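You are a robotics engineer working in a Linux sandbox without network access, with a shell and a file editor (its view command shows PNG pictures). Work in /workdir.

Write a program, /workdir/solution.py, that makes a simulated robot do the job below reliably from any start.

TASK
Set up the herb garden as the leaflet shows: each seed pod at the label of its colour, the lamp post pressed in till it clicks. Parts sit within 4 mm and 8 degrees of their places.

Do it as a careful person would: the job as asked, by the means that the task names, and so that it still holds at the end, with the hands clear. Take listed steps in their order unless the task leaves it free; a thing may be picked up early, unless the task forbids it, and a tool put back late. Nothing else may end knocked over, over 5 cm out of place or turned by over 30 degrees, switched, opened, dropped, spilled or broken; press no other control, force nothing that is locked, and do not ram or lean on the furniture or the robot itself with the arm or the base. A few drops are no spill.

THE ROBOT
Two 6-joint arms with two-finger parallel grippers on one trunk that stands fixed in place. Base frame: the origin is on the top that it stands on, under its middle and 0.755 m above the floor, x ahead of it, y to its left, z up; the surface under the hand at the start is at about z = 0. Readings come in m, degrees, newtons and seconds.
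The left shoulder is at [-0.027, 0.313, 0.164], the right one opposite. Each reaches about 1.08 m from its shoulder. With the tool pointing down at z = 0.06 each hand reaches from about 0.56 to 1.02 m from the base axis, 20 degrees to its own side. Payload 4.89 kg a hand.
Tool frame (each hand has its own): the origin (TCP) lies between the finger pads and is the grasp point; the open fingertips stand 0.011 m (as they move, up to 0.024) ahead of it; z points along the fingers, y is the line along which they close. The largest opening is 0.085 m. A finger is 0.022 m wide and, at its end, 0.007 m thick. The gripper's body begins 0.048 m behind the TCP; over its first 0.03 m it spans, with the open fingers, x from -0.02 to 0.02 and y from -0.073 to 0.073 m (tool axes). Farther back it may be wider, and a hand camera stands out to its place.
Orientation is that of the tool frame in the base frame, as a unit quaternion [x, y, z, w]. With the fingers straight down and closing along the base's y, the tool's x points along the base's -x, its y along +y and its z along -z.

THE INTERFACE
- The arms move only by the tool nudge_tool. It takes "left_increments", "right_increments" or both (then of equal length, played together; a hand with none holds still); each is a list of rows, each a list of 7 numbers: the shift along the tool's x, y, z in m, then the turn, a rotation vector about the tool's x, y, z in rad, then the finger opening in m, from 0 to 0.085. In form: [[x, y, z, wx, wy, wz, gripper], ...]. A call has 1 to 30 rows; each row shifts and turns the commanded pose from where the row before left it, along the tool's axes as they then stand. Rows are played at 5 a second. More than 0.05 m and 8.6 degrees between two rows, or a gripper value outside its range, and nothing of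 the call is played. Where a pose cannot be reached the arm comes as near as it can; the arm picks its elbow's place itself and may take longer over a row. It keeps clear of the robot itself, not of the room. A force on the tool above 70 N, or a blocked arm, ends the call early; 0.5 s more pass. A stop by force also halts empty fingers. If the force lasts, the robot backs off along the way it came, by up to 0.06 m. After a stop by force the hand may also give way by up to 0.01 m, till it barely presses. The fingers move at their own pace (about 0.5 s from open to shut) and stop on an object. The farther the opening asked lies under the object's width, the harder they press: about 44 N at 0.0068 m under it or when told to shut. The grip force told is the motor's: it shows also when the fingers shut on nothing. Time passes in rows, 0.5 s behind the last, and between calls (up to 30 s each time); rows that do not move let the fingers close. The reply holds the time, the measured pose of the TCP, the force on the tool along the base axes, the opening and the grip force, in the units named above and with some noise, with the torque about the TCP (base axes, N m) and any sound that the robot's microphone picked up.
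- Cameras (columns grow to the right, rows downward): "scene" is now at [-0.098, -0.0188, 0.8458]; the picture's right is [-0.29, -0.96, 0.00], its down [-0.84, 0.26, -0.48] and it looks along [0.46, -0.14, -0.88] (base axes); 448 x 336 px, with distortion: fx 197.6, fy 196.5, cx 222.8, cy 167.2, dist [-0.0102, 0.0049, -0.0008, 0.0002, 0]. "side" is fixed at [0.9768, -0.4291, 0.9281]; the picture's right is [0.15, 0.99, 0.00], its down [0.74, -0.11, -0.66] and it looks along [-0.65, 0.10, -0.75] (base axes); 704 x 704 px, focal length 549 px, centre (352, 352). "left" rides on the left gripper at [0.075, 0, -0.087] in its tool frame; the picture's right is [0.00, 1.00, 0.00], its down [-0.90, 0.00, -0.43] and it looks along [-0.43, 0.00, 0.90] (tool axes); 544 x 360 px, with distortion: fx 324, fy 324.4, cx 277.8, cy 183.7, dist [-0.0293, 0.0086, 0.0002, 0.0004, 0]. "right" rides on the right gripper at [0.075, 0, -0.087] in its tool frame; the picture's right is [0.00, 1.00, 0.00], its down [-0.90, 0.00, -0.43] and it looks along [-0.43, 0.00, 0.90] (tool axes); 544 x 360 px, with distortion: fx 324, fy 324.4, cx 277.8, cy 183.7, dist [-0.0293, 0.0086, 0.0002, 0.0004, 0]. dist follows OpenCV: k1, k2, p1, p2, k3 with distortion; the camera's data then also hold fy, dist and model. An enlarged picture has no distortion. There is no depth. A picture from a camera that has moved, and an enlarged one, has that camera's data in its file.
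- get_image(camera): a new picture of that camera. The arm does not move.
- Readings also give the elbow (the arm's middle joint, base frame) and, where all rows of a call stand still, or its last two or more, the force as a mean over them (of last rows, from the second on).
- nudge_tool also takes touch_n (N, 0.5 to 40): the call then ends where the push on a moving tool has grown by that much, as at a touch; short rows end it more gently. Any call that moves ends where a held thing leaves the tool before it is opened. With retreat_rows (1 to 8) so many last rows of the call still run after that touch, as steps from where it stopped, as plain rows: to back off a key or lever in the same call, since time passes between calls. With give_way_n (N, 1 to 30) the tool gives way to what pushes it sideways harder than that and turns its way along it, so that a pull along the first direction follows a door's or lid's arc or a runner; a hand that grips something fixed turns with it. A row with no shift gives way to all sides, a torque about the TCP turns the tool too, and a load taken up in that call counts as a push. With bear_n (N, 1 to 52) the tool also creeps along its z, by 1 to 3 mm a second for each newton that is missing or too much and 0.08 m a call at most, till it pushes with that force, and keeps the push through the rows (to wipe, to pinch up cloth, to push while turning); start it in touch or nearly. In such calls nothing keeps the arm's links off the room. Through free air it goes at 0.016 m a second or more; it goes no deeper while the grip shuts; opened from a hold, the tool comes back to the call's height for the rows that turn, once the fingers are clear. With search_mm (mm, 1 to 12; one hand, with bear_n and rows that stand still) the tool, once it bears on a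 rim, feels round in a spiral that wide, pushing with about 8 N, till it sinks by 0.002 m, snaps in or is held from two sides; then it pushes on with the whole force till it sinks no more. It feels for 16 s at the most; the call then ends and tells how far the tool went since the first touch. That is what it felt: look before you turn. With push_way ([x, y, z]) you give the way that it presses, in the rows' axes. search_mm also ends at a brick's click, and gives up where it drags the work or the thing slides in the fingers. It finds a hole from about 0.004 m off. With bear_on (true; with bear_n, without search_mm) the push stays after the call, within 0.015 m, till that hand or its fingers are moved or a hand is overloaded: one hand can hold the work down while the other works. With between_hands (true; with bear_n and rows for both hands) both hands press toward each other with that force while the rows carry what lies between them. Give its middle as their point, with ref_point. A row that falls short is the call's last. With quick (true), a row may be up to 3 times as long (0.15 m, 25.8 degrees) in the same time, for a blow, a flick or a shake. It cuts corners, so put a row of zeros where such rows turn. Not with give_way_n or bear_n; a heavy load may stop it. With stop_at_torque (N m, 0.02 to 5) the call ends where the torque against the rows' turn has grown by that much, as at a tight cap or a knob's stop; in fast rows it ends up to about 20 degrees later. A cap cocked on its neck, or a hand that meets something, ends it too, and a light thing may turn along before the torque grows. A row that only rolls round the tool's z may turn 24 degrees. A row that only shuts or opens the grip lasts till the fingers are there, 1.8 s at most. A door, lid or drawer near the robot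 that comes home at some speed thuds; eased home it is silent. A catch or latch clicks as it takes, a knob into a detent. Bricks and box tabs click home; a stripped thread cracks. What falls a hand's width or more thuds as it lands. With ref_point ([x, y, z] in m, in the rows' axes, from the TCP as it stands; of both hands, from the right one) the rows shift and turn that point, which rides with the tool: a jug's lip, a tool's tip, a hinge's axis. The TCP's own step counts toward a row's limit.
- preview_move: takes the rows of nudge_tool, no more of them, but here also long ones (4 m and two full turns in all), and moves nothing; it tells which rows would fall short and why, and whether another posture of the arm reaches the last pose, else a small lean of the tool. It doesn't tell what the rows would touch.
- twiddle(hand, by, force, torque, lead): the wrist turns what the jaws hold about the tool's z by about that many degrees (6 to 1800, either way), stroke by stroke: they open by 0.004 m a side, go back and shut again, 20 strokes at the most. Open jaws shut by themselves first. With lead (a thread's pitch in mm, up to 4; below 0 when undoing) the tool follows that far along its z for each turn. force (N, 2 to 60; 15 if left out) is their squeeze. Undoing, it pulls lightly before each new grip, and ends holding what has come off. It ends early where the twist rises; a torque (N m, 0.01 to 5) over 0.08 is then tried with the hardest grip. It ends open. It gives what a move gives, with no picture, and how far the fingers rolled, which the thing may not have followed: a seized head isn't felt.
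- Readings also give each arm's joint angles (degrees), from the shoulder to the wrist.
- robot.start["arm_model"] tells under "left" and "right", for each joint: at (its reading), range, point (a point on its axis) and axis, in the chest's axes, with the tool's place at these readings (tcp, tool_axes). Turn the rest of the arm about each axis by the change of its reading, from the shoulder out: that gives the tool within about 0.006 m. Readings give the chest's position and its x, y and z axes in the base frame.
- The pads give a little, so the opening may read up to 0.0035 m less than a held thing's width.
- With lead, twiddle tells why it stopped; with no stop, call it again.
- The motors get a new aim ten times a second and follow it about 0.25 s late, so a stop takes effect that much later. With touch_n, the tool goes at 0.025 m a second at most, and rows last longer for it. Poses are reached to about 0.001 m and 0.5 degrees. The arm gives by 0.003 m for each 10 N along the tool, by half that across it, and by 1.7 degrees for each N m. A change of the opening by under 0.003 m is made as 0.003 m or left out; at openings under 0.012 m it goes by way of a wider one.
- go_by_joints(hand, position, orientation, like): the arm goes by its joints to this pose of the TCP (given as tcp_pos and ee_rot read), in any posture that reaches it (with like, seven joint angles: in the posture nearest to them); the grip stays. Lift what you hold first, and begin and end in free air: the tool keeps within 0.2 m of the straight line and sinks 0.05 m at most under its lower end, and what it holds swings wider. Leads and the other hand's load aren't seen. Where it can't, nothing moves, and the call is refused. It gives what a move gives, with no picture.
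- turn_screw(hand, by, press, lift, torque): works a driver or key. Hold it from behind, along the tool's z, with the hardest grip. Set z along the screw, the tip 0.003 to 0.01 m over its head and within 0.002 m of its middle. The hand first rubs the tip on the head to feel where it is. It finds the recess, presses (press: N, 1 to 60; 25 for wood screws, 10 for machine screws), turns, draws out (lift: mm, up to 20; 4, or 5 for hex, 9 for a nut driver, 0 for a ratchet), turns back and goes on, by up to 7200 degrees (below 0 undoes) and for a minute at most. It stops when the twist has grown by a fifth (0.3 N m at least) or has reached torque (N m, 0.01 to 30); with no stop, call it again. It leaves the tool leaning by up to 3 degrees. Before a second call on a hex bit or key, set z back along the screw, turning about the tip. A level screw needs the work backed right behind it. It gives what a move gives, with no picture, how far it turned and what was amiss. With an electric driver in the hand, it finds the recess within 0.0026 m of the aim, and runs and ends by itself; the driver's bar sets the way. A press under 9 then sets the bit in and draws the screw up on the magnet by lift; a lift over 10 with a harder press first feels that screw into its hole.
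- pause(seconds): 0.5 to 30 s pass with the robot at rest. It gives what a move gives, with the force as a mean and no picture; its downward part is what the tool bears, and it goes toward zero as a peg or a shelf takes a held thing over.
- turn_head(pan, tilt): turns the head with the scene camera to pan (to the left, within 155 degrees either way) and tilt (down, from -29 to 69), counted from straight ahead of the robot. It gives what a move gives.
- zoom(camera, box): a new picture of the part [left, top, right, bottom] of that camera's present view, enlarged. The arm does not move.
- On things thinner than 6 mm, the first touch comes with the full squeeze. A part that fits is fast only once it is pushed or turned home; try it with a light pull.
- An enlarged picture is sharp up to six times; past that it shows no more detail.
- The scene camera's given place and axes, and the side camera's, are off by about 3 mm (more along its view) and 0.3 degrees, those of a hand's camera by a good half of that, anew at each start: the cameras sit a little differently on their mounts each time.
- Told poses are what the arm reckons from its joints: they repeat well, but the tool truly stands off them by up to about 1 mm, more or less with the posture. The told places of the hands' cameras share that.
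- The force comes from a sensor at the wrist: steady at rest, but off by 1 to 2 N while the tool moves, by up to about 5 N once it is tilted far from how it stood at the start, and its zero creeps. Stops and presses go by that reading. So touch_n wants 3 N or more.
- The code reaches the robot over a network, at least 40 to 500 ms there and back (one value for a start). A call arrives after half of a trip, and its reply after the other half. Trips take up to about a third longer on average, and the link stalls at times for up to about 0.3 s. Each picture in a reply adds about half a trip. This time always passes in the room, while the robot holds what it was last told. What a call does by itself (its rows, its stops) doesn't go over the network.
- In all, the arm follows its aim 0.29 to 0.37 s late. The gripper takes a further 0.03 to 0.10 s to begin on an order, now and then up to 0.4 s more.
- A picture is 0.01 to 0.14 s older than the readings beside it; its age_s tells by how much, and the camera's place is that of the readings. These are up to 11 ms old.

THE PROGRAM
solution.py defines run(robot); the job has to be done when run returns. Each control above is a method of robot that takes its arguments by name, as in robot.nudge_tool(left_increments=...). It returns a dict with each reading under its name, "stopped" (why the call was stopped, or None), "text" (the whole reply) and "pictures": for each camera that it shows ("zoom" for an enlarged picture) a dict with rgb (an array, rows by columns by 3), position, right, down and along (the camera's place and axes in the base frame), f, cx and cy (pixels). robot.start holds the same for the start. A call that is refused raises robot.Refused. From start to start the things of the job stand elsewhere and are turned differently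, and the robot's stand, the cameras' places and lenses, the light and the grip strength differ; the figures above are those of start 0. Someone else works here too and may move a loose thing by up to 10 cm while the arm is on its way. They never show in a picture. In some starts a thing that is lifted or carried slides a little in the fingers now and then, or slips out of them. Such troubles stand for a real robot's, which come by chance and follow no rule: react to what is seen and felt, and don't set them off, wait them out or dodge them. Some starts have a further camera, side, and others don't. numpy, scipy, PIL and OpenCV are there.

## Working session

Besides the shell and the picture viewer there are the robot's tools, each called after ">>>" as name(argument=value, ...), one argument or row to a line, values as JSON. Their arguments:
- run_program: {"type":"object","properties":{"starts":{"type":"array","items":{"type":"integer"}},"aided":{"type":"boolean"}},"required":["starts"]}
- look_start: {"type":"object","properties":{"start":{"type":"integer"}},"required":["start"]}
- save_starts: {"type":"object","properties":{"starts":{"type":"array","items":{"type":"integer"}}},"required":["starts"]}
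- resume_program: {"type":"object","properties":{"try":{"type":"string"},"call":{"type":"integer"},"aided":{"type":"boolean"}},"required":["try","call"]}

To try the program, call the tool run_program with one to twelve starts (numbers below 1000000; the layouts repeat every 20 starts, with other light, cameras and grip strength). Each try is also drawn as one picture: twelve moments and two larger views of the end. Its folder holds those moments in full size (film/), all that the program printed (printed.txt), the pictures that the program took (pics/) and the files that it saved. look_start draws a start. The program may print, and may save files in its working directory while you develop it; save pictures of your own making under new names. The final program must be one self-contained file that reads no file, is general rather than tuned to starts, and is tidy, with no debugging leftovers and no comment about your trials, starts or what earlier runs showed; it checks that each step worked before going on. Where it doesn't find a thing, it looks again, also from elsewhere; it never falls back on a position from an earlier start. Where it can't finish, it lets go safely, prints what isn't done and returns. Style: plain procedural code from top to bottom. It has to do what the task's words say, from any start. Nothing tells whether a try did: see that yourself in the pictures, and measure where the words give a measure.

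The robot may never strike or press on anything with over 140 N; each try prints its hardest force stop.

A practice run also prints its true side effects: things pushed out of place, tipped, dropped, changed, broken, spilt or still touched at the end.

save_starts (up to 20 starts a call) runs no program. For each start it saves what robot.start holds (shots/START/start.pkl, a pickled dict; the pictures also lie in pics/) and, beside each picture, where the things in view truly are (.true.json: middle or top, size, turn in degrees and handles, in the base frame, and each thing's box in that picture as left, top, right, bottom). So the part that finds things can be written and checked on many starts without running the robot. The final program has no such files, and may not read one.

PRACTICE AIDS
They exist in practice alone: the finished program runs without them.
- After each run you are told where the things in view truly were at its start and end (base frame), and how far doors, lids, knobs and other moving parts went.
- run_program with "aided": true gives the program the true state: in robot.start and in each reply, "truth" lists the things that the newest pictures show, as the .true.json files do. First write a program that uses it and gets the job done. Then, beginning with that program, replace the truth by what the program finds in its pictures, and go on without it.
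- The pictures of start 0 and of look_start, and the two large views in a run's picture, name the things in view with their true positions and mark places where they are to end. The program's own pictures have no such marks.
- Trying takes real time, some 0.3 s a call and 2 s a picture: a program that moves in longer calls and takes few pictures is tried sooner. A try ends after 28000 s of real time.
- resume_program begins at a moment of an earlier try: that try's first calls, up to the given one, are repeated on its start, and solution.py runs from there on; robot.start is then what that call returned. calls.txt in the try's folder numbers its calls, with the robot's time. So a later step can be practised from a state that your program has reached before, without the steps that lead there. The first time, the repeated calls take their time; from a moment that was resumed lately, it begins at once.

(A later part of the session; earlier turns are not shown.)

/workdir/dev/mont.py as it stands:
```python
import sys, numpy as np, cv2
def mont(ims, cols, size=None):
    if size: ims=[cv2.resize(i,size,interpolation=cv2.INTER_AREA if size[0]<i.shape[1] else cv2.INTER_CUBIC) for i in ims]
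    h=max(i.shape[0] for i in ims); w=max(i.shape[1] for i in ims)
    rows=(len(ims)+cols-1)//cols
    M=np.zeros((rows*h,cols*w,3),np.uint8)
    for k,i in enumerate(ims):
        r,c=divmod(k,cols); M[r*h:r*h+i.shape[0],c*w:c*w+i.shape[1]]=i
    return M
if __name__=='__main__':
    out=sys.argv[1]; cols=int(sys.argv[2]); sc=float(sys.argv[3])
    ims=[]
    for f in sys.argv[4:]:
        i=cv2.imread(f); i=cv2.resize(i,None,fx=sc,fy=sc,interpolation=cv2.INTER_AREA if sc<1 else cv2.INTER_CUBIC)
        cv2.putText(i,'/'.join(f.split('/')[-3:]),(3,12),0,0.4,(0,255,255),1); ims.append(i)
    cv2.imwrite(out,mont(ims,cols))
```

View /workdir/tmp/a.png

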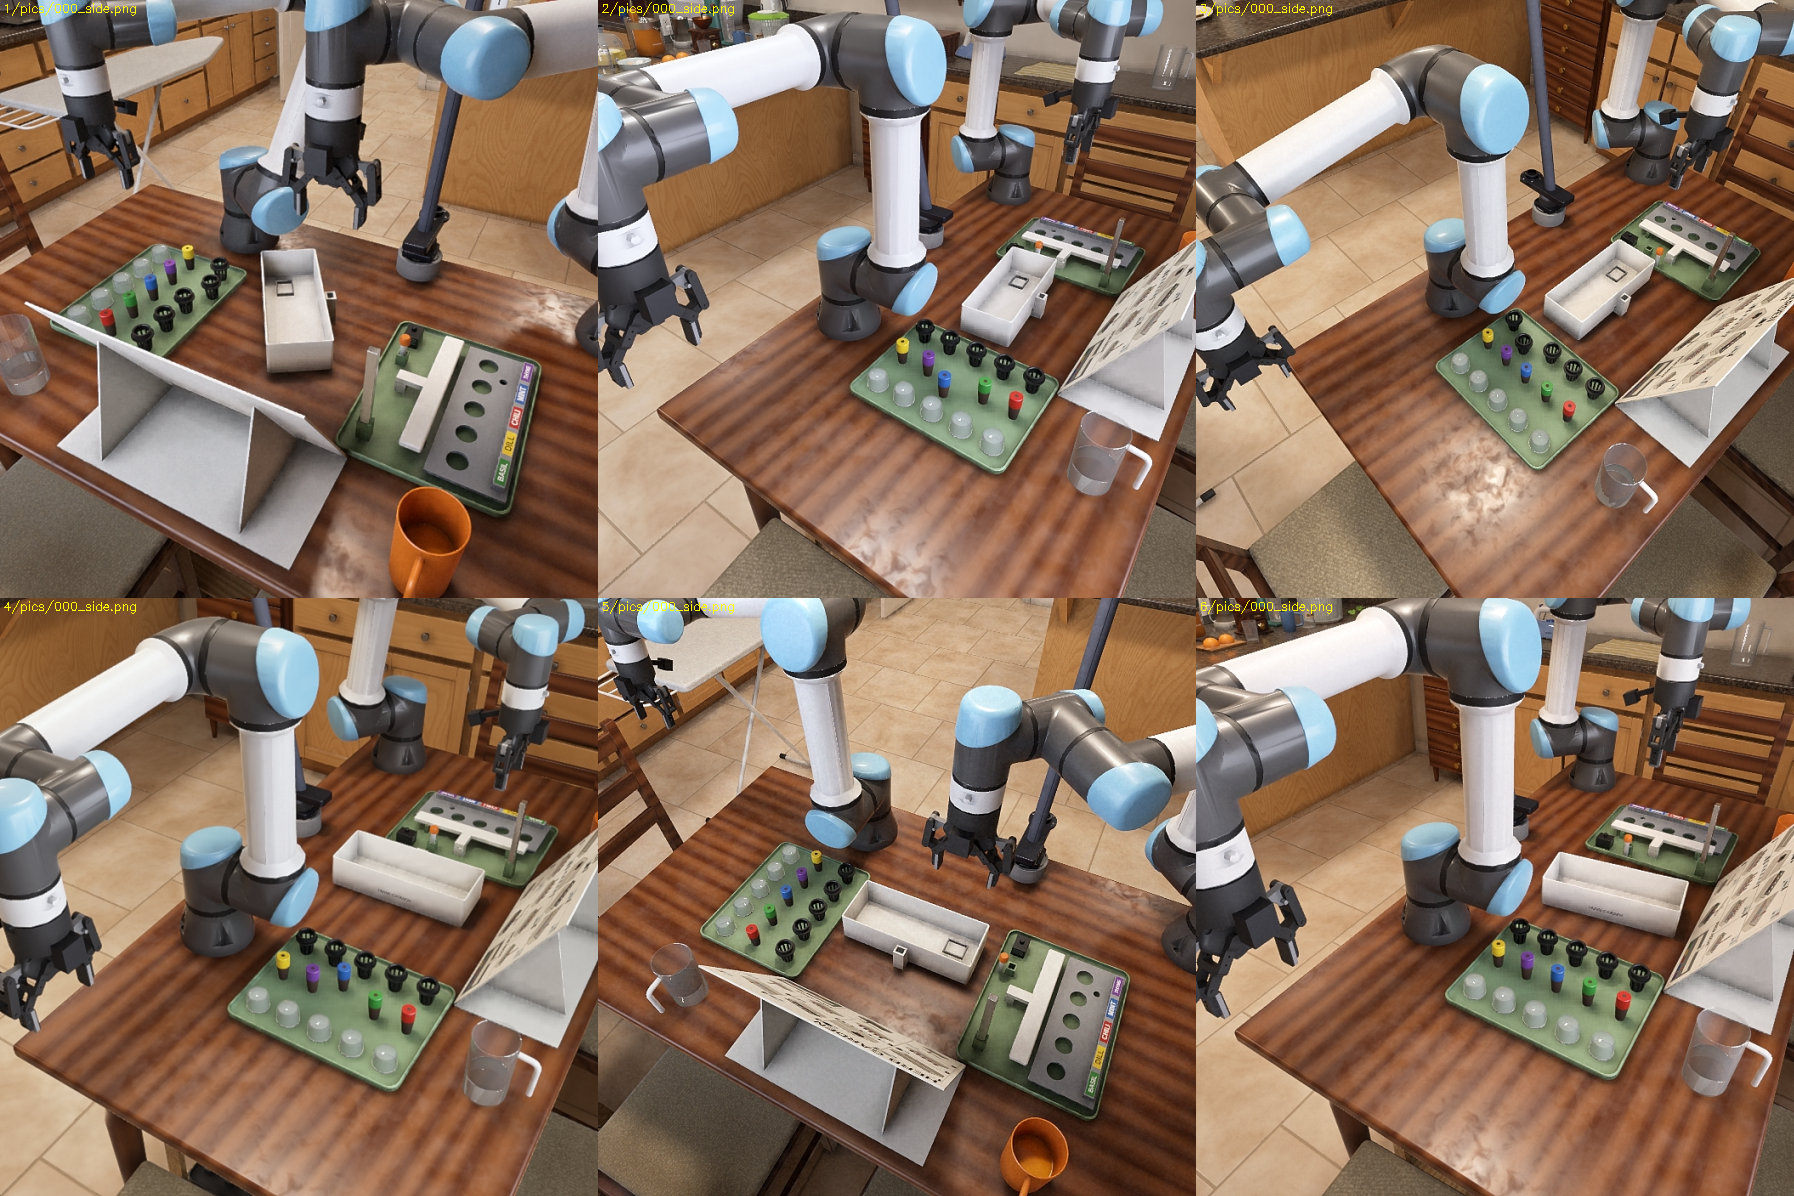

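View /workdir/tmp/b.png

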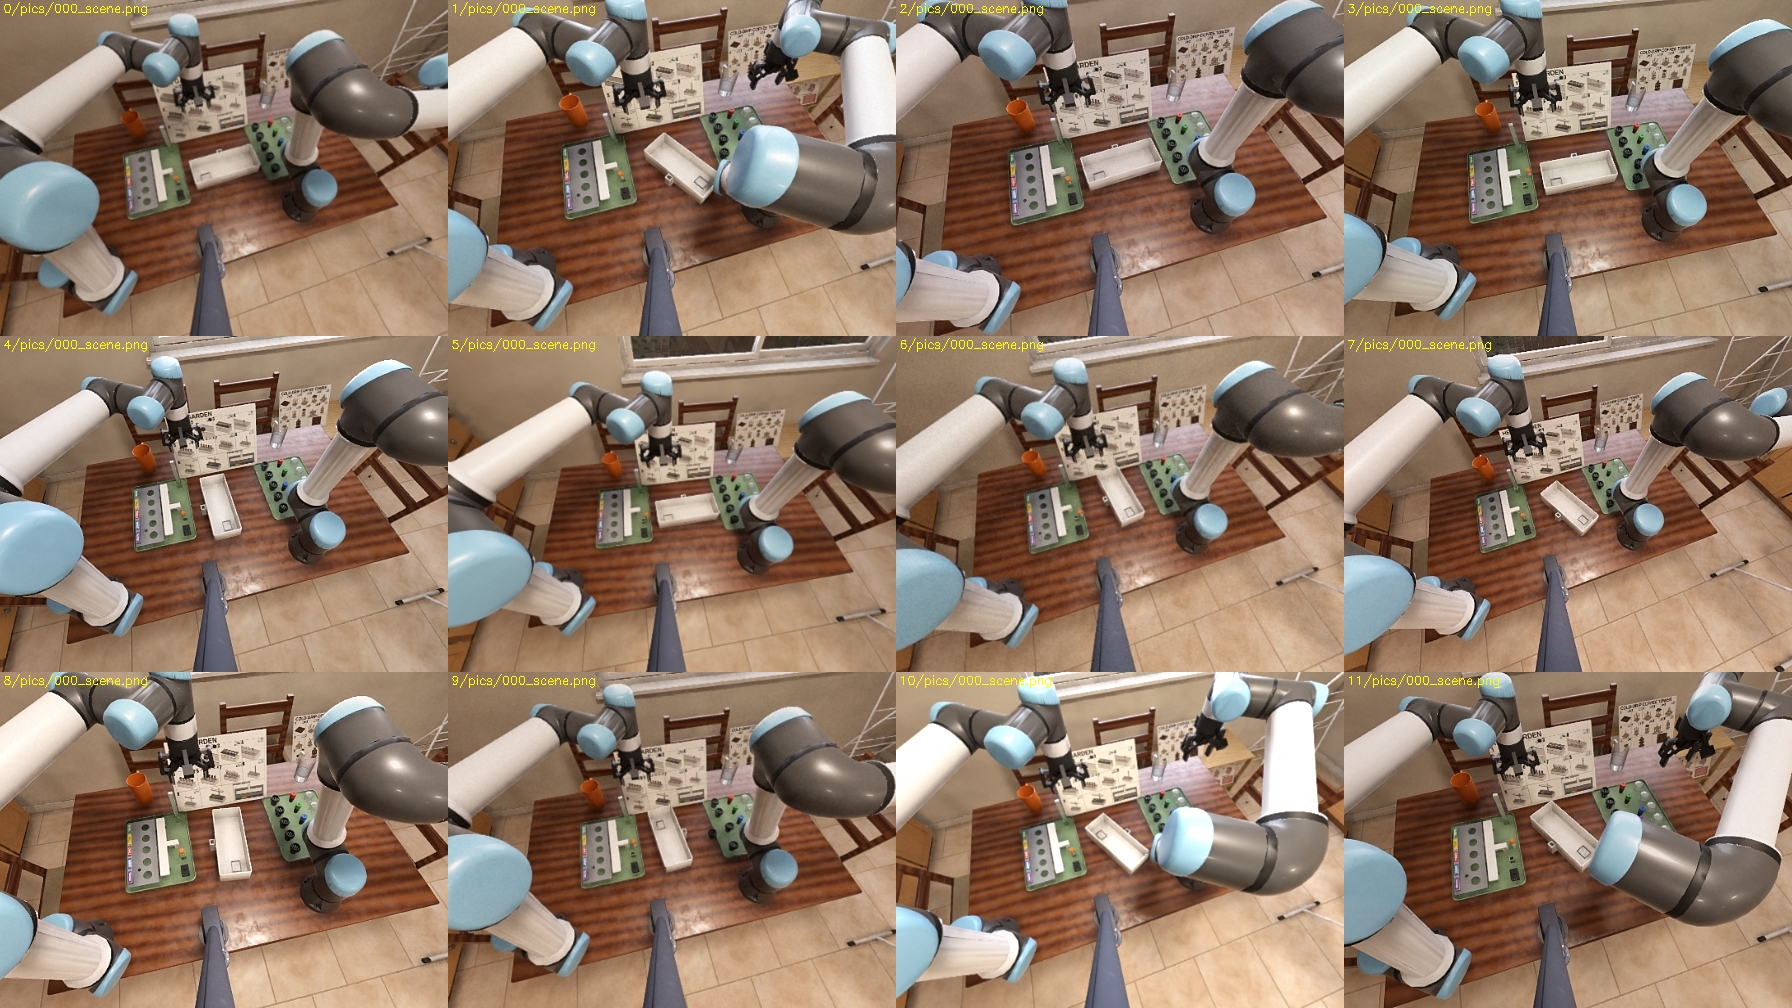

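```bash
cd /workdir; cat > dev/lib0.py <<'E'
import numpy as np, cv2, json, pickle
from scipy.spatial.transform import Rotation as Rot
S={}
def upd(r):
    S['r']=r
    return r
def pose(h):
    r=S['r']; return np.array(r[h+'_tcp_pos']), Rot.from_quat(r[h+'_ee_rot']).as_matrix()
def down(yaw=0,pitch=0,roll=0):
    return (Rot.from_euler('z',yaw,degrees=True)*Rot.from_euler('y',pitch,degrees=True)*Rot.from_euler('x',roll,degrees=True)).as_matrix()@np.diag([-1.,1,-1])
def rows_to(p0,R0,p1,R1,g,step=0.04,ang=8.0):
    rv=Rot.from_matrix(R0.T@R1).as_rotvec()
    n=int(max(1,np.ceil(np.linalg.norm(p1-p0)/step),np.ceil(np.degrees(np.linalg.norm(rv))/ang)))
    rows=[];R=R0
    for i in range(n):
        d=R.T@((p1-p0)/n)
        rows.append([*map(float,d),*map(float,rv/n),float(g)])
        R=R@Rot.from_rotvec(rv/n).as_matrix()
    return rows
def move(robot,h,p,R,g=0.085,step=0.04,**kw):
    p0,R0=pose(h)
    rows=rows_to(p0,R0,np.array(p,float),R,g,step)
    for i in range(0,len(rows),30):
        r=upd(robot.nudge_tool(**{h+'_increments':rows[i:i+30]},**kw))
    p1,R1=pose(h)
    print('move',h,np.round(p,4),'->',p1,'angerr',round(np.degrees(Rot.from_matrix(R1.T@R).magnitude()),2),r['stopped'],r[h+'_wrist_force'],r[h+'_width'],r[h+'_joint angles'],list(r['pictures']))
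    return r
def save(name,r):
    pickle.dump(r,open(name+'.pkl','wb'))
E
cat > dev/e1.py <<'E'
def run(robot):
    upd(robot.start)
    print([a for a in dir(robot) if not a.startswith('_')])
    r=move(robot,'left',[0.42,-0.11,0.36],down(0,-20))
    print(r['text'])
    r=robot.get_image(camera='left'); print(r['text'], r.keys())
    r=robot.zoom(camera='left',box=[100,60,440,280]); print(r['text'], r.keys(), {k:(v if k!='rgb' else v.shape) for k,v in r['pictures']['zoom'].items()})
    r=move(robot,'left',[0.40,0.3,0.36],down(0,0))
    r=robot.zoom(camera='scene',box=[150,55,255,145]); print({k:(v if k!='rgb' else v.shape) for k,v in r['pictures']['zoom'].items()})
    print(r['text'])
E
cat dev/lib0.py dev/e1.py > solution.py
```

```text
(no output)
```

>>> run_program(
  starts=[0],
  aided=true,
)

```text
start 0: the program ran to its end; ended at 5 s after 5 calls; force stops 0; side effects: none; picture: runs/002_start0/film.png
truly, at the start (base frame, m): herb garden tank middle [0.334, -0.156, 0.038], turned -88.0 degrees; water circulator middle [0.25, 0.067, 0.025], turned 0.0 degrees; planting deck middle [0.375, 0.231, 0.019], turned -180.0 degrees; water gauge middle [0.315, 0.067, 0.039], turned -90.0 degrees; net basket middle [0.247, -0.38, 0.03], turned -90.0 degrees; sprouting dome middle [0.247, -0.55, 0.024], turned -90.0 degrees; net basket middle [0.311, -0.38, 0.03], turned -90.0 degrees; sprouting dome middle [0.311, -0.55, 0.024], turned -90.0 degrees; net basket middle [0.375, -0.38, 0.03], turned -90.0 degrees; sprouting dome middle [0.375, -0.55, 0.024], turned -90.0 degrees; net basket middle [0.439, -0.38, 0.03], turned -90.0 degrees; sprouting dome middle [0.439, -0.55, 0.024], turned -90.0 degrees; net basket middle [0.503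, -0.38, 0.03], turned -90.0 degrees; sprouting dome middle [0.503, -0.55, 0.024], turned -90.0 degrees; green seed pod middle [0.439, -0.465, 0.034], turned -90.0 degrees; yellow seed pod middle [0.247, -0.465, 0.034], turned -90.0 degrees
truly, at the end (base frame, m): herb garden tank middle [0.334, -0.156, 0.038], turned -88.0 degrees; water circulator middle [0.25, 0.067, 0.025], turned 0.0 degrees; planting deck middle [0.375, 0.231, 0.019], turned -180.0 degrees; water gauge middle [0.315, 0.067, 0.039], turned -90.0 degrees; net basket middle [0.247, -0.38, 0.03], turned -90.0 degrees; sprouting dome middle [0.247, -0.55, 0.024], turned -90.0 degrees; net basket middle [0.311, -0.38, 0.03], turned -90.0 degrees; sprouting dome middle [0.311, -0.55, 0.024], turned -90.0 degrees; net basket middle [0.375, -0.38, 0.03], turned -90.0 degrees; sprouting dome middle [0.375, -0.55, 0.024], turned -90.0 degrees; net basket middle [0.439, -0.38, 0.03], turned -90.0 degrees; sprouting dome middle [0.439, -0.55, 0.024], turned -90.0 degrees; net basket middle [0.503, -0.38, 0.03], turned -90.0 degrees; sprouting dome middle [0.503, -0.55, 0.024], turned -90.0 degrees; green seed pod middle [0.439, -0.465, 0.034], turned -90.0 degrees; yellow seed pod middle [0.247, -0.465, 0.034], turned -90.0 degrees
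['Refused', 'start']
move left [ 0.42 -0.11  0.36] -> [ 0.4201 -0.1097  0.36  ] angerr 0.04 None [0.7, 0.7, -0.3] 0.0851 [49.4, 12.7, 0.0, 79.4, 105.4, 105.1, 47.6] []
time_s: 1.4
left_tcp_pos: [0.4201, -0.1097, 0.36]
left_ee_rot: [0.0, 0.985, 0.0, 0.174]
left_wrist_force: [0.7, 0.7, -0.3]
left_moment: [-0.07, 0.1, -0.06]
left_width: 0.0851
left_grip_force: 0.0
left_joint angles: [49.4, 12.7, 0.0, 79.4, 105.4, 105.1, 47.6]
left_elbow: [0.1159, 0.3439, 0.5791]
right_tcp_pos: [0.173, -0.814, 0.2772]
right_ee_rot: [0.0, 1.0, 0.001, 0.001]
right_wrist_force: [-0.1, -0.1, 0.1]
right_moment: [0.02, -0.01, 0.0]
right_width: 0.0851
right_grip_force: 0.0
right_joint angles: [-93.1, -13.6, 0.0, 112.1, 98.3, 89.9, -93.1]
right_elbow: [0.0719, -0.32, 0.5769]
left joints allow a turn about the tool's z of: [220.0, -120.0]
chest position: [0.0, -0.0002, 0.1639]
chest axes: [[1.0, 0.0, 0.0], [0.0, 1.0, 0.0], [0.0, 0.0, 1.0]]
head pan, tilt: [-16.9, 61.6]
taken dict_keys(['stopped', 'text', 'taken', 'truth', 'pictures'])
1.58 times; it has an f, cx and cy of its own dict_keys(['stopped', 'text', '1.58 times; it has an f, cx and cy of its own', 'truth', 'pictures']) {'position': array([ 0.3195, -0.1092,  0.4162]), 'right': array([ 0.0016,  1.    , -0.0012]), 'down': array([ 7.005e-01, -2.000e-04,  7.137e-01]), 'along': array([ 0.7137, -0.0019, -0.7005]), 'f': 512.6, 'cx': 284.7, 'cy': 201.2, 'age_s': 0.035, 'rgb': (358, 544, 3)}
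move left [0.4  0.3  0.36] -> [0.399  0.2989 0.3595] angerr 0.34 None [0.2, 0.1, -0.1] 0.0851 [-2.3, -21.6, 0.0, 105.4, 83.9, 89.8, -2.6] []
{'position': array([-0.0979, -0.0188,  0.8458]), 'right': array([-0.2907, -0.9568,  0.    ]), 'down': array([-0.8413,  0.2556, -0.4763]), 'along': array([ 0.4558, -0.1385, -0.8793]), 'f': 724.2, 'cx': 298.6, 'cy': 414.4, 'age_s': 0.028, 'rgb': (333, 448, 3)}
3.66 times; it has an f, cx and cy of its own
```

```bash
cd /workdir; ls -R runs/002_start0; cat runs/002_start0/calls.txt
```

```text
runs/002_start0:
calls.txt
film
film.png
pics
printed.txt
solution.py

runs/002_start0/film:
00_0s.png
01_0s.png
02_0s.png
03_5s.png
04_5s.png
05_5s.png
06_5s.png
07_5s.png
08_5s.png
09_5s.png
10_5s.png
11_5s.png

runs/002_start0/pics:
000_left.json
000_left.png
000_right.json
000_right.png
000_scene.json
000_scene.png
000_side.json
000_side.png
002_left.json
002_left.png
003_zoom.json
003_zoom.png
005_zoom.json
005_zoom.png
1 1.4 s nudge_tool
2 1.5 s get_image
3 1.8 s zoom
4 4.9 s nudge_tool
5 5.0 s zoom
```

View /workdir/runs/002_start0/film.png

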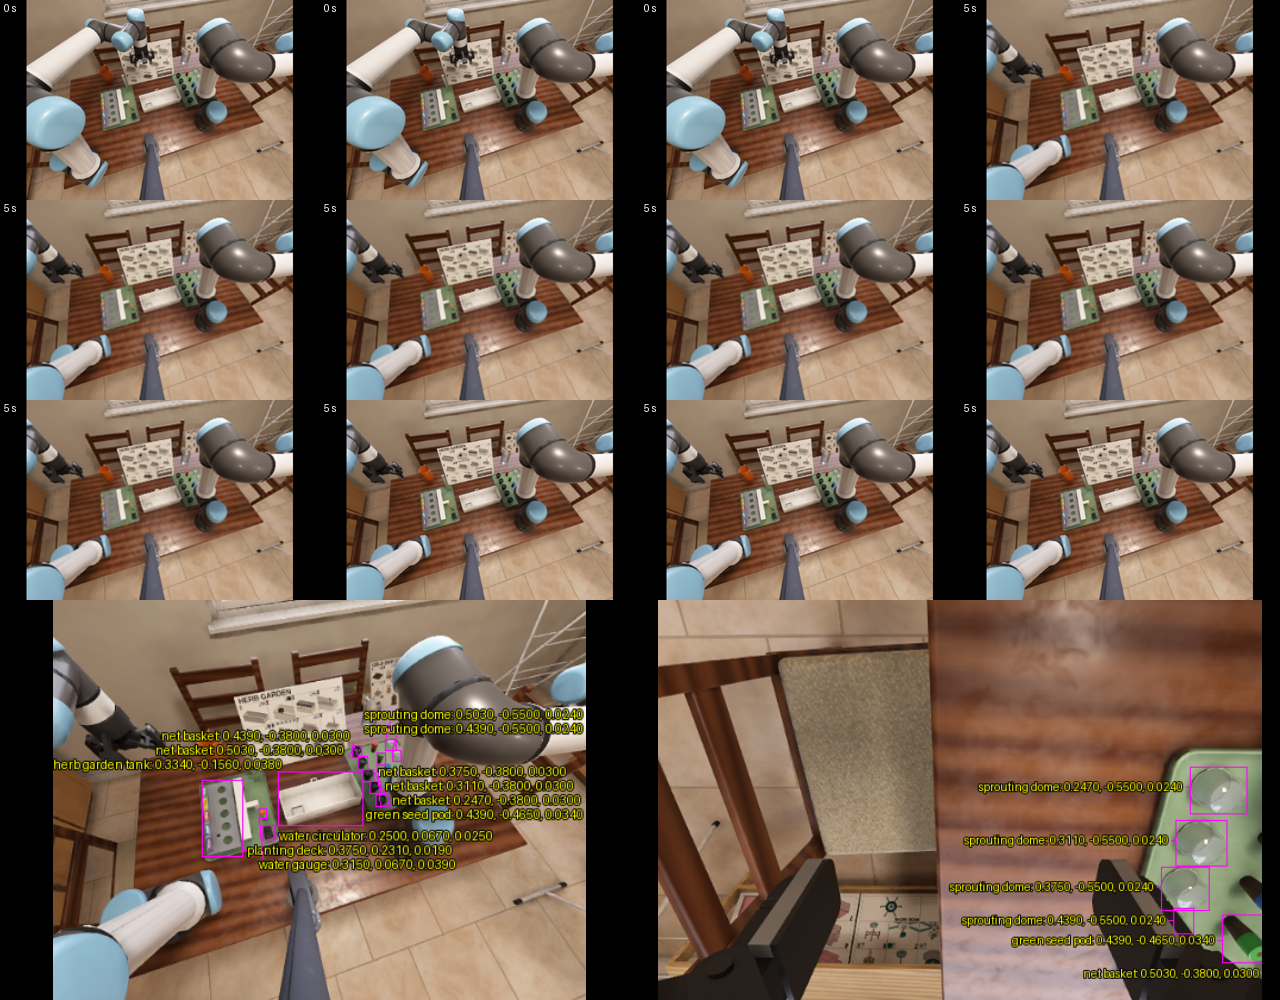

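```bash
cd /workdir; python3 -c "
import cv2
from dev.mont import mont
a=[cv2.imread('runs/002_start0/pics/'+f) for f in ['002_left.png','003_zoom.png','005_zoom.png']]
a[0]=a[0][::-1,::-1];a[1]=a[1][::-1,::-1]
cv2.imwrite('tmp/a.png',mont([cv2.resize(i,None,fx=1.7,fy=1.7,interpolation=cv2.INTER_CUBIC) for i in a],2))"
```

```text
(no output)
```

View /workdir/tmp/a.png

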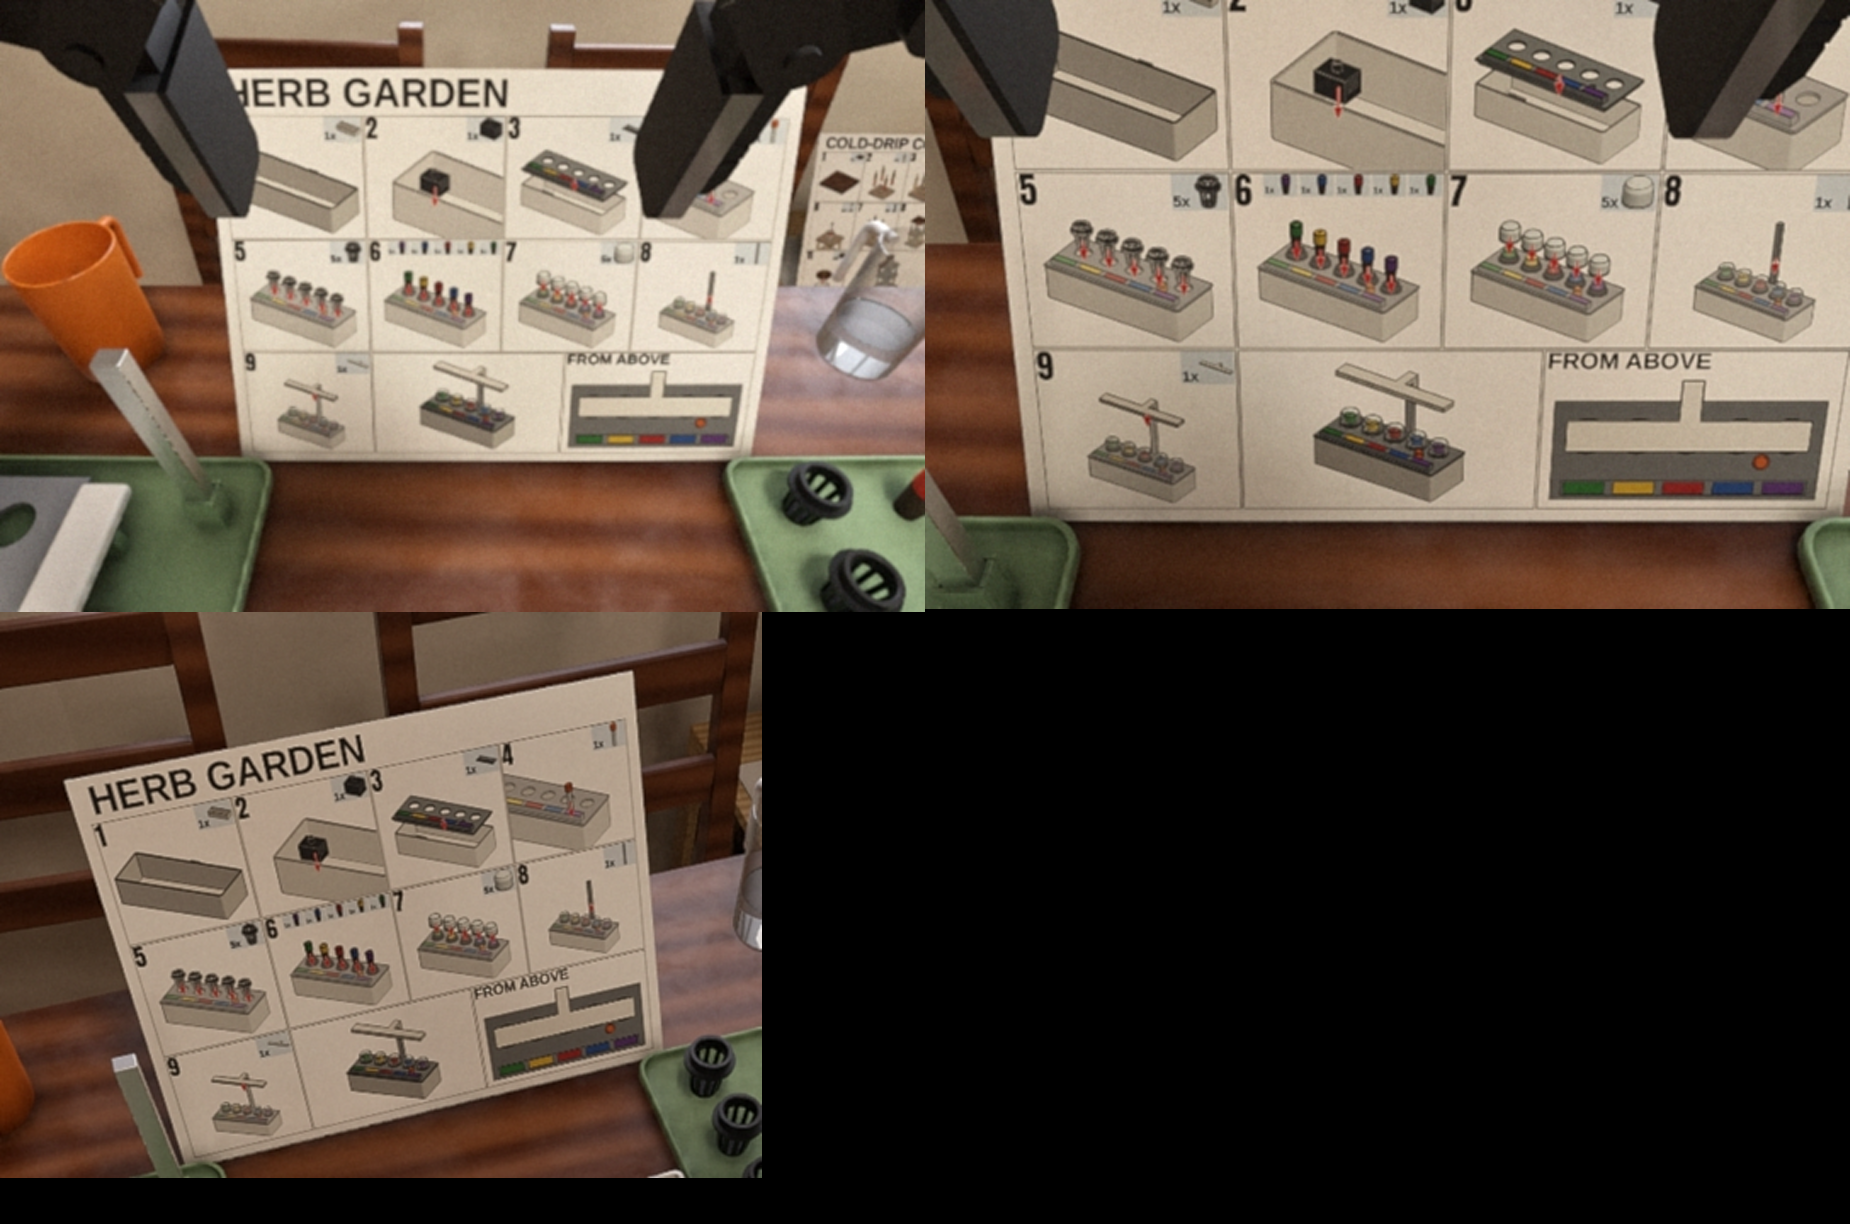

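```bash
cd /workdir; cat >> dev/lib0.py <<'E'
CAMP=np.array([0.075,0,-0.087]); CAMZ=np.array([-0.4319,0,0.902])
def proj(c,P):
    d=np.asarray(P,float)-c['position']; z=d@c['along']
    x=d@c['right']/z; y=d@c['down']/z
    if 'dist' in c:
        k1,k2,p1,p2,_=c['dist']; r2=x*x+y*y; k=1+k1*r2+k2*r2*r2
        x,y=x*k+2*p1*x*y+p2*(r2+2*x*x), y*k+p1*(r2+2*y*y)+2*p2*x*y
    return np.stack([c['cx']+c['f']*x,c['cy']+c.get('fy',c['f'])*y],-1)
def camof(h):
    p,R=pose(h); c=dict(S['r0']['pictures'][h])
    c['position']=p+R@CAMP; c['along']=R@CAMZ; c['right']=R[:,1]; c['down']=np.cross(c['along'],c['right'])
    return c
def zoomat(robot,h,P,w):
    c=camof(h); u,v=proj(c,P); z=(np.array(P)-c['position'])@c['along']
    a=w/2*c['f']/z; b=a*360/544
    u=np.clip(u,a,544-a); v=np.clip(v,b,360-b)
    return robot.zoom(camera=h,box=[int(u-a),int(v-b),int(u+a),int(v+b)])['pictures']['zoom']
def aim(robot,h,P,d,yaw,pitch,g=0.085):
    R=down(yaw,pitch)
    p=np.array(P)-d*R@CAMZ-R@CAMP
    return move(robot,h,p,R,g)
E
cat > dev/e1.py <<'E'
def run(robot):
    upd(robot.start); S['r0']=robot.start
    r=move(robot,'left',[0.42,-0.11,0.42],down(0,-20))
    robot.get_image(camera='left')
    for box in [[200,140,370,252],[80,140,250,252],[100,70,270,182],[230,70,400,182]]:
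        robot.zoom(camera='left',box=box)
    # tank from above
    aim(robot,'left',[0.334,-0.156,0.04],0.36,0,25)
    robot.get_image(camera='left')
    zoomat(robot,'left',[0.39,-0.156,0.06],0.08)
    zoomat(robot,'left',[0.31,-0.07,0.0],0.10)
    zoomat(robot,'left',[0.33,-0.156,0.04],0.36)
    aim(robot,'left',[0.334,-0.156,0.04],0.36,0,-10)
    robot.get_image(camera='left')
    aim(robot,'left',[0.40,-0.156,0.04],0.30,90,-10)
    zoomat(robot,'left',[0.40,-0.156,0.04],0.16)
    aim(robot,'left',[0.375,0.16,0.02],0.42,-90,25)
    robot.get_image(camera='left')
    zoomat(robot,'left',[0.375,0.2,0.02],0.36)
    zoomat(robot,'left',[0.28,0.067,0.03],0.14)
    zoomat(robot,'left',[0.40,0.11,0.03],0.14)
    aim(robot,'left',[0.375,0.16,0.02],0.45,90,-20)
    robot.get_image(camera='left')
    zoomat(robot,'left',[0.28,0.067,0.03],0.14)
    zoomat(robot,'left',[0.40,0.11,0.03],0.14)
    zoomat(robot,'left',[0.50,0.067,0.10],0.3)
    zoomat(robot,'left',[0.375,0.2,0.02],0.36)
E
cat dev/lib0.py dev/e1.py > solution.py
```

```text
(no output)
```

>>> run_program(
  starts=[0],
)

```text
start 0: the program ran to its end; ended at 21 s after 26 calls; force stops 0; side effects: none; picture: runs/003_start0/film.png
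truly, at the start (base frame, m): herb garden tank middle [0.334, -0.156, 0.038], turned -88.0 degrees; water circulator middle [0.25, 0.067, 0.025], turned 0.0 degrees; planting deck middle [0.375, 0.231, 0.019], turned -180.0 degrees; water gauge middle [0.315, 0.067, 0.039], turned -90.0 degrees; net basket middle [0.247, -0.38, 0.03], turned -90.0 degrees; sprouting dome middle [0.247, -0.55, 0.024], turned -90.0 degrees; net basket middle [0.311, -0.38, 0.03], turned -90.0 degrees; sprouting dome middle [0.311, -0.55, 0.024], turned -90.0 degrees; net basket middle [0.375, -0.38, 0.03], turned -90.0 degrees; sprouting dome middle [0.375, -0.55, 0.024], turned -90.0 degrees; net basket middle [0.439, -0.38, 0.03], turned -90.0 degrees; sprouting dome middle [0.439, -0.55, 0.024], turned -90.0 degrees; net basket middle [0.503, -0.38, 0.03], turned -90.0 degrees; sprouting dome middle [0.503, -0.55, 0.024], turned -90.0 degrees; green seed pod middle [0.439, -0.465, 0.034], turned -90.0 degrees; yellow seed pod middle [0.247, -0.465, 0.034], turned -90.0 degrees
truly, at the end (base frame, m): herb garden tank middle [0.334, -0.156, 0.038], turned -88.0 degrees; water circulator middle [0.25, 0.067, 0.025], turned 0.0 degrees; planting deck middle [0.375, 0.231, 0.019], turned -180.0 degrees; water gauge middle [0.315, 0.067, 0.039], turned -90.0 degrees; net basket middle [0.247, -0.38, 0.03], turned -90.0 degrees; sprouting dome middle [0.247, -0.55, 0.024], turned -90.0 degrees; net basket middle [0.311, -0.38, 0.03], turned -90.0 degrees; sprouting dome middle [0.311, -0.55, 0.024], turned -90.0 degrees; net basket middle [0.375, -0.38, 0.03], turned -90.0 degrees; sprouting dome middle [0.375, -0.55, 0.024], turned -90.0 degrees; net basket middle [0.439, -0.38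, 0.03], turned -90.0 degrees; sprouting dome middle [0.439, -0.55, 0.024], turned -90.0 degrees; net basket middle [0.503, -0.38, 0.03], turned -90.0 degrees; sprouting dome middle [0.503, -0.55, 0.024], turned -90.0 degrees; green seed pod middle [0.439, -0.465, 0.034], turned -90.0 degrees; yellow seed pod middle [0.247, -0.465, 0.034], turned -90.0 degrees
move left [ 0.42 -0.11  0.42] -> [ 0.4197 -0.1097  0.4202] angerr 0.19 None [0.7, 0.8, -0.7] 0.0851 [49.5, 13.1, 0.0, 70.2, 96.6, 105.2, 47.7] []
move left [ 0.3615 -0.156   0.2895] -> [ 0.3614 -0.1565  0.2894] angerr 0.13 None [0.6, -0.1, -0.4] 0.0851 [44.0, 28.7, 0.0, 60.7, 70.9, 72.9, 41.2] []
move left [ 0.2135 -0.156   0.2601] -> [ 0.2132 -0.1558  0.2603] angerr 0.27 None [0.6, 0.4, -0.1] 0.0851 [65.9, 12.1, 0.0, 90.9, 107.2, 99.2, 65.8] []
move left [ 0.4    -0.2416  0.2113] -> [ 0.2856 -0.1892  0.241 ] angerr 55.29 None [0.3, 0.7, 0.1] 0.0851 [61.5, 22.6, 0.0, 78.4, 99.8, 99.8, 96.4] []
move left [0.375  0.1331 0.3295] -> [0.3751 0.1335 0.3291] angerr 0.42 None [0.7, -0.1, -0.5] 0.0851 [35.4, -1.0, 0.0, 93.1, 77.3, 110.0, -52.1] []
move left [ 0.375  -0.0612  0.2788] -> [ 0.3747 -0.0127  0.2906] angerr 46.56 None [0.2, 0.4, -0.3] 0.0851 [46.7, 13.8, 0.0, 81.4, 80.8, 105.8, -175.2] []
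```

```bash
cd /workdir; ls runs/003_start0/pics | tr '\n' ' '; python3 -c "
import cv2
from dev.mont import mont
a=[cv2.imread('runs/003_start0/pics/%03d_zoom.png'%f)[::-1,::-1] for f in [3,4,5,6]]
cv2.imwrite('tmp/a.png',mont([cv2.resize(i,None,fx=1.3,fy=1.3,interpolation=cv2.INTER_CUBIC) for i in a],2))"; python3 dev/mont.py tmp/b.png 3 1 runs/003_start0/pics/0{08,09,10,11,13,15,17,18,19,20,22,23,24,25,26}_*.png
```

```text
000_left.json 000_left.png 000_right.json 000_right.png 000_scene.json 000_scene.png 000_side.json 000_side.png 002_left.json 002_left.png 003_zoom.json 003_zoom.png 004_zoom.json 004_zoom.png 005_zoom.json 005_zoom.png 006_zoom.json 006_zoom.png 008_left.json 008_left.png 009_zoom.json 009_zoom.png 011_zoom.json 011_zoom.png 012_zoom.json 012_zoom.png 014_left.json 014_left.png 016_zoom.json 016_zoom.png 019_left.json 019_left.png 020_zoom.json 020_zoom.png 021_zoom.json 021_zoom.png 022_zoom.json 022_zoom.png 025_left.json 025_left.png 026_zoom.json 026_zoom.png 027_zoom.json 027_zoom.png 028_zoom.json 028_zoom.png 029_zoom.json 029_zoom.png [ WARN:0@0.018] global loadsave.cpp:275 findDecoder imread_('runs/003_start0/pics/010_*.png'): can't open/read file: check file path/integrity
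Traceback (most recent call last):
  File "/workdir/dev/mont.py", line 14, in <module>
    i=cv2.imread(f); i=cv2.resize(i,None,fx=sc,fy=sc,interpolation=cv2.INTER_AREA if sc<1 else cv2.INTER_CUBIC)
                       ~~~~~~~~~~^^^^^^^^^^^^^^^^^^^^^^^^^^^^^^^^^^^^^^^^^^^^^^^^^^^^^^^^^^^^^^^^^^^^^^^^^^^^^^
cv2.error: OpenCV(4.12.0) /io/opencv/modules/imgproc/src/resize.cpp:4208: error: (-215:Assertion failed) !ssize.empty() in function 'resize'
```

View /workdir/tmp/a.png

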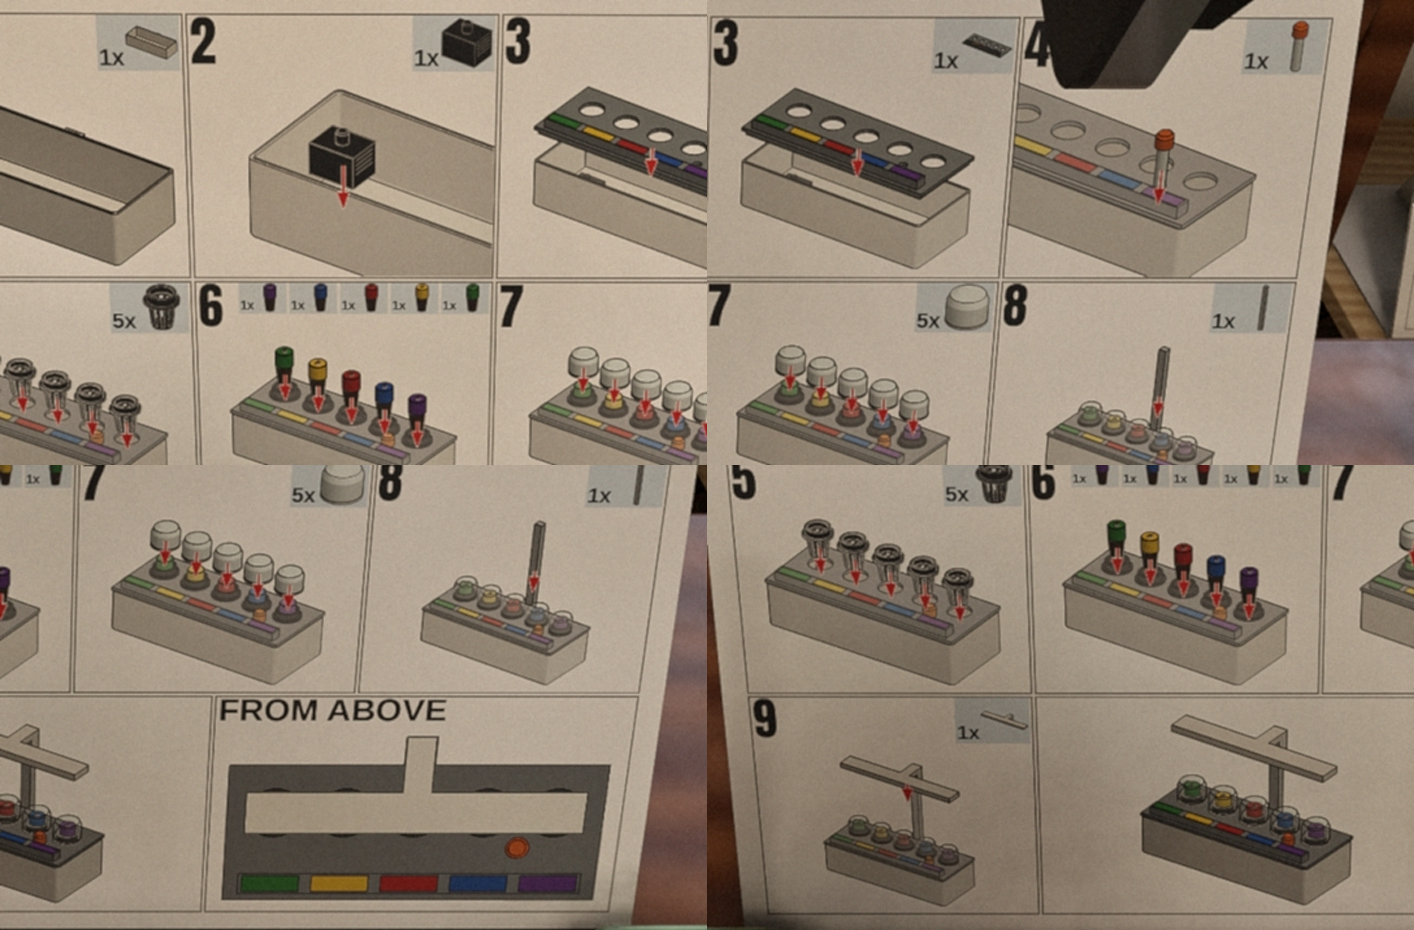

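View /workdir/tmp/b.png

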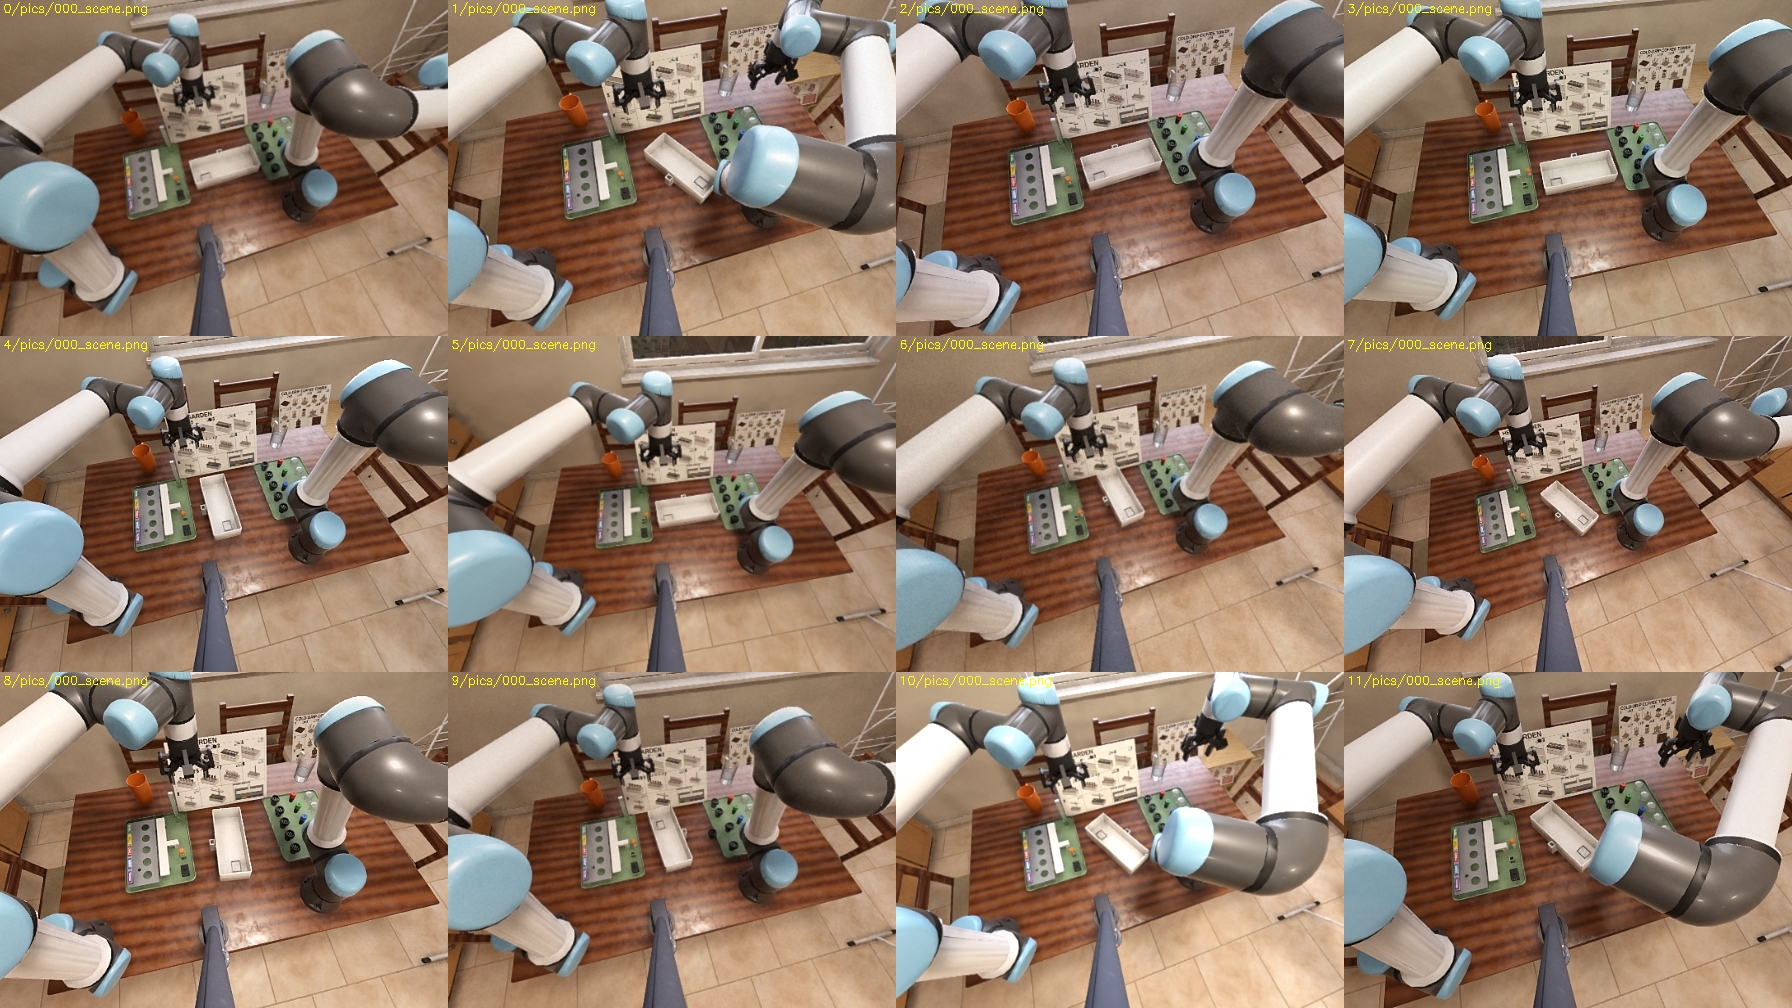

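```bash
cd /workdir; python3 dev/mont.py tmp/b.png 3 1 runs/003_start0/pics/0{08,09,11,12,14,16,19,20,21,22,25,26,27,28,29}_*.png
```

```text
(no output)
```

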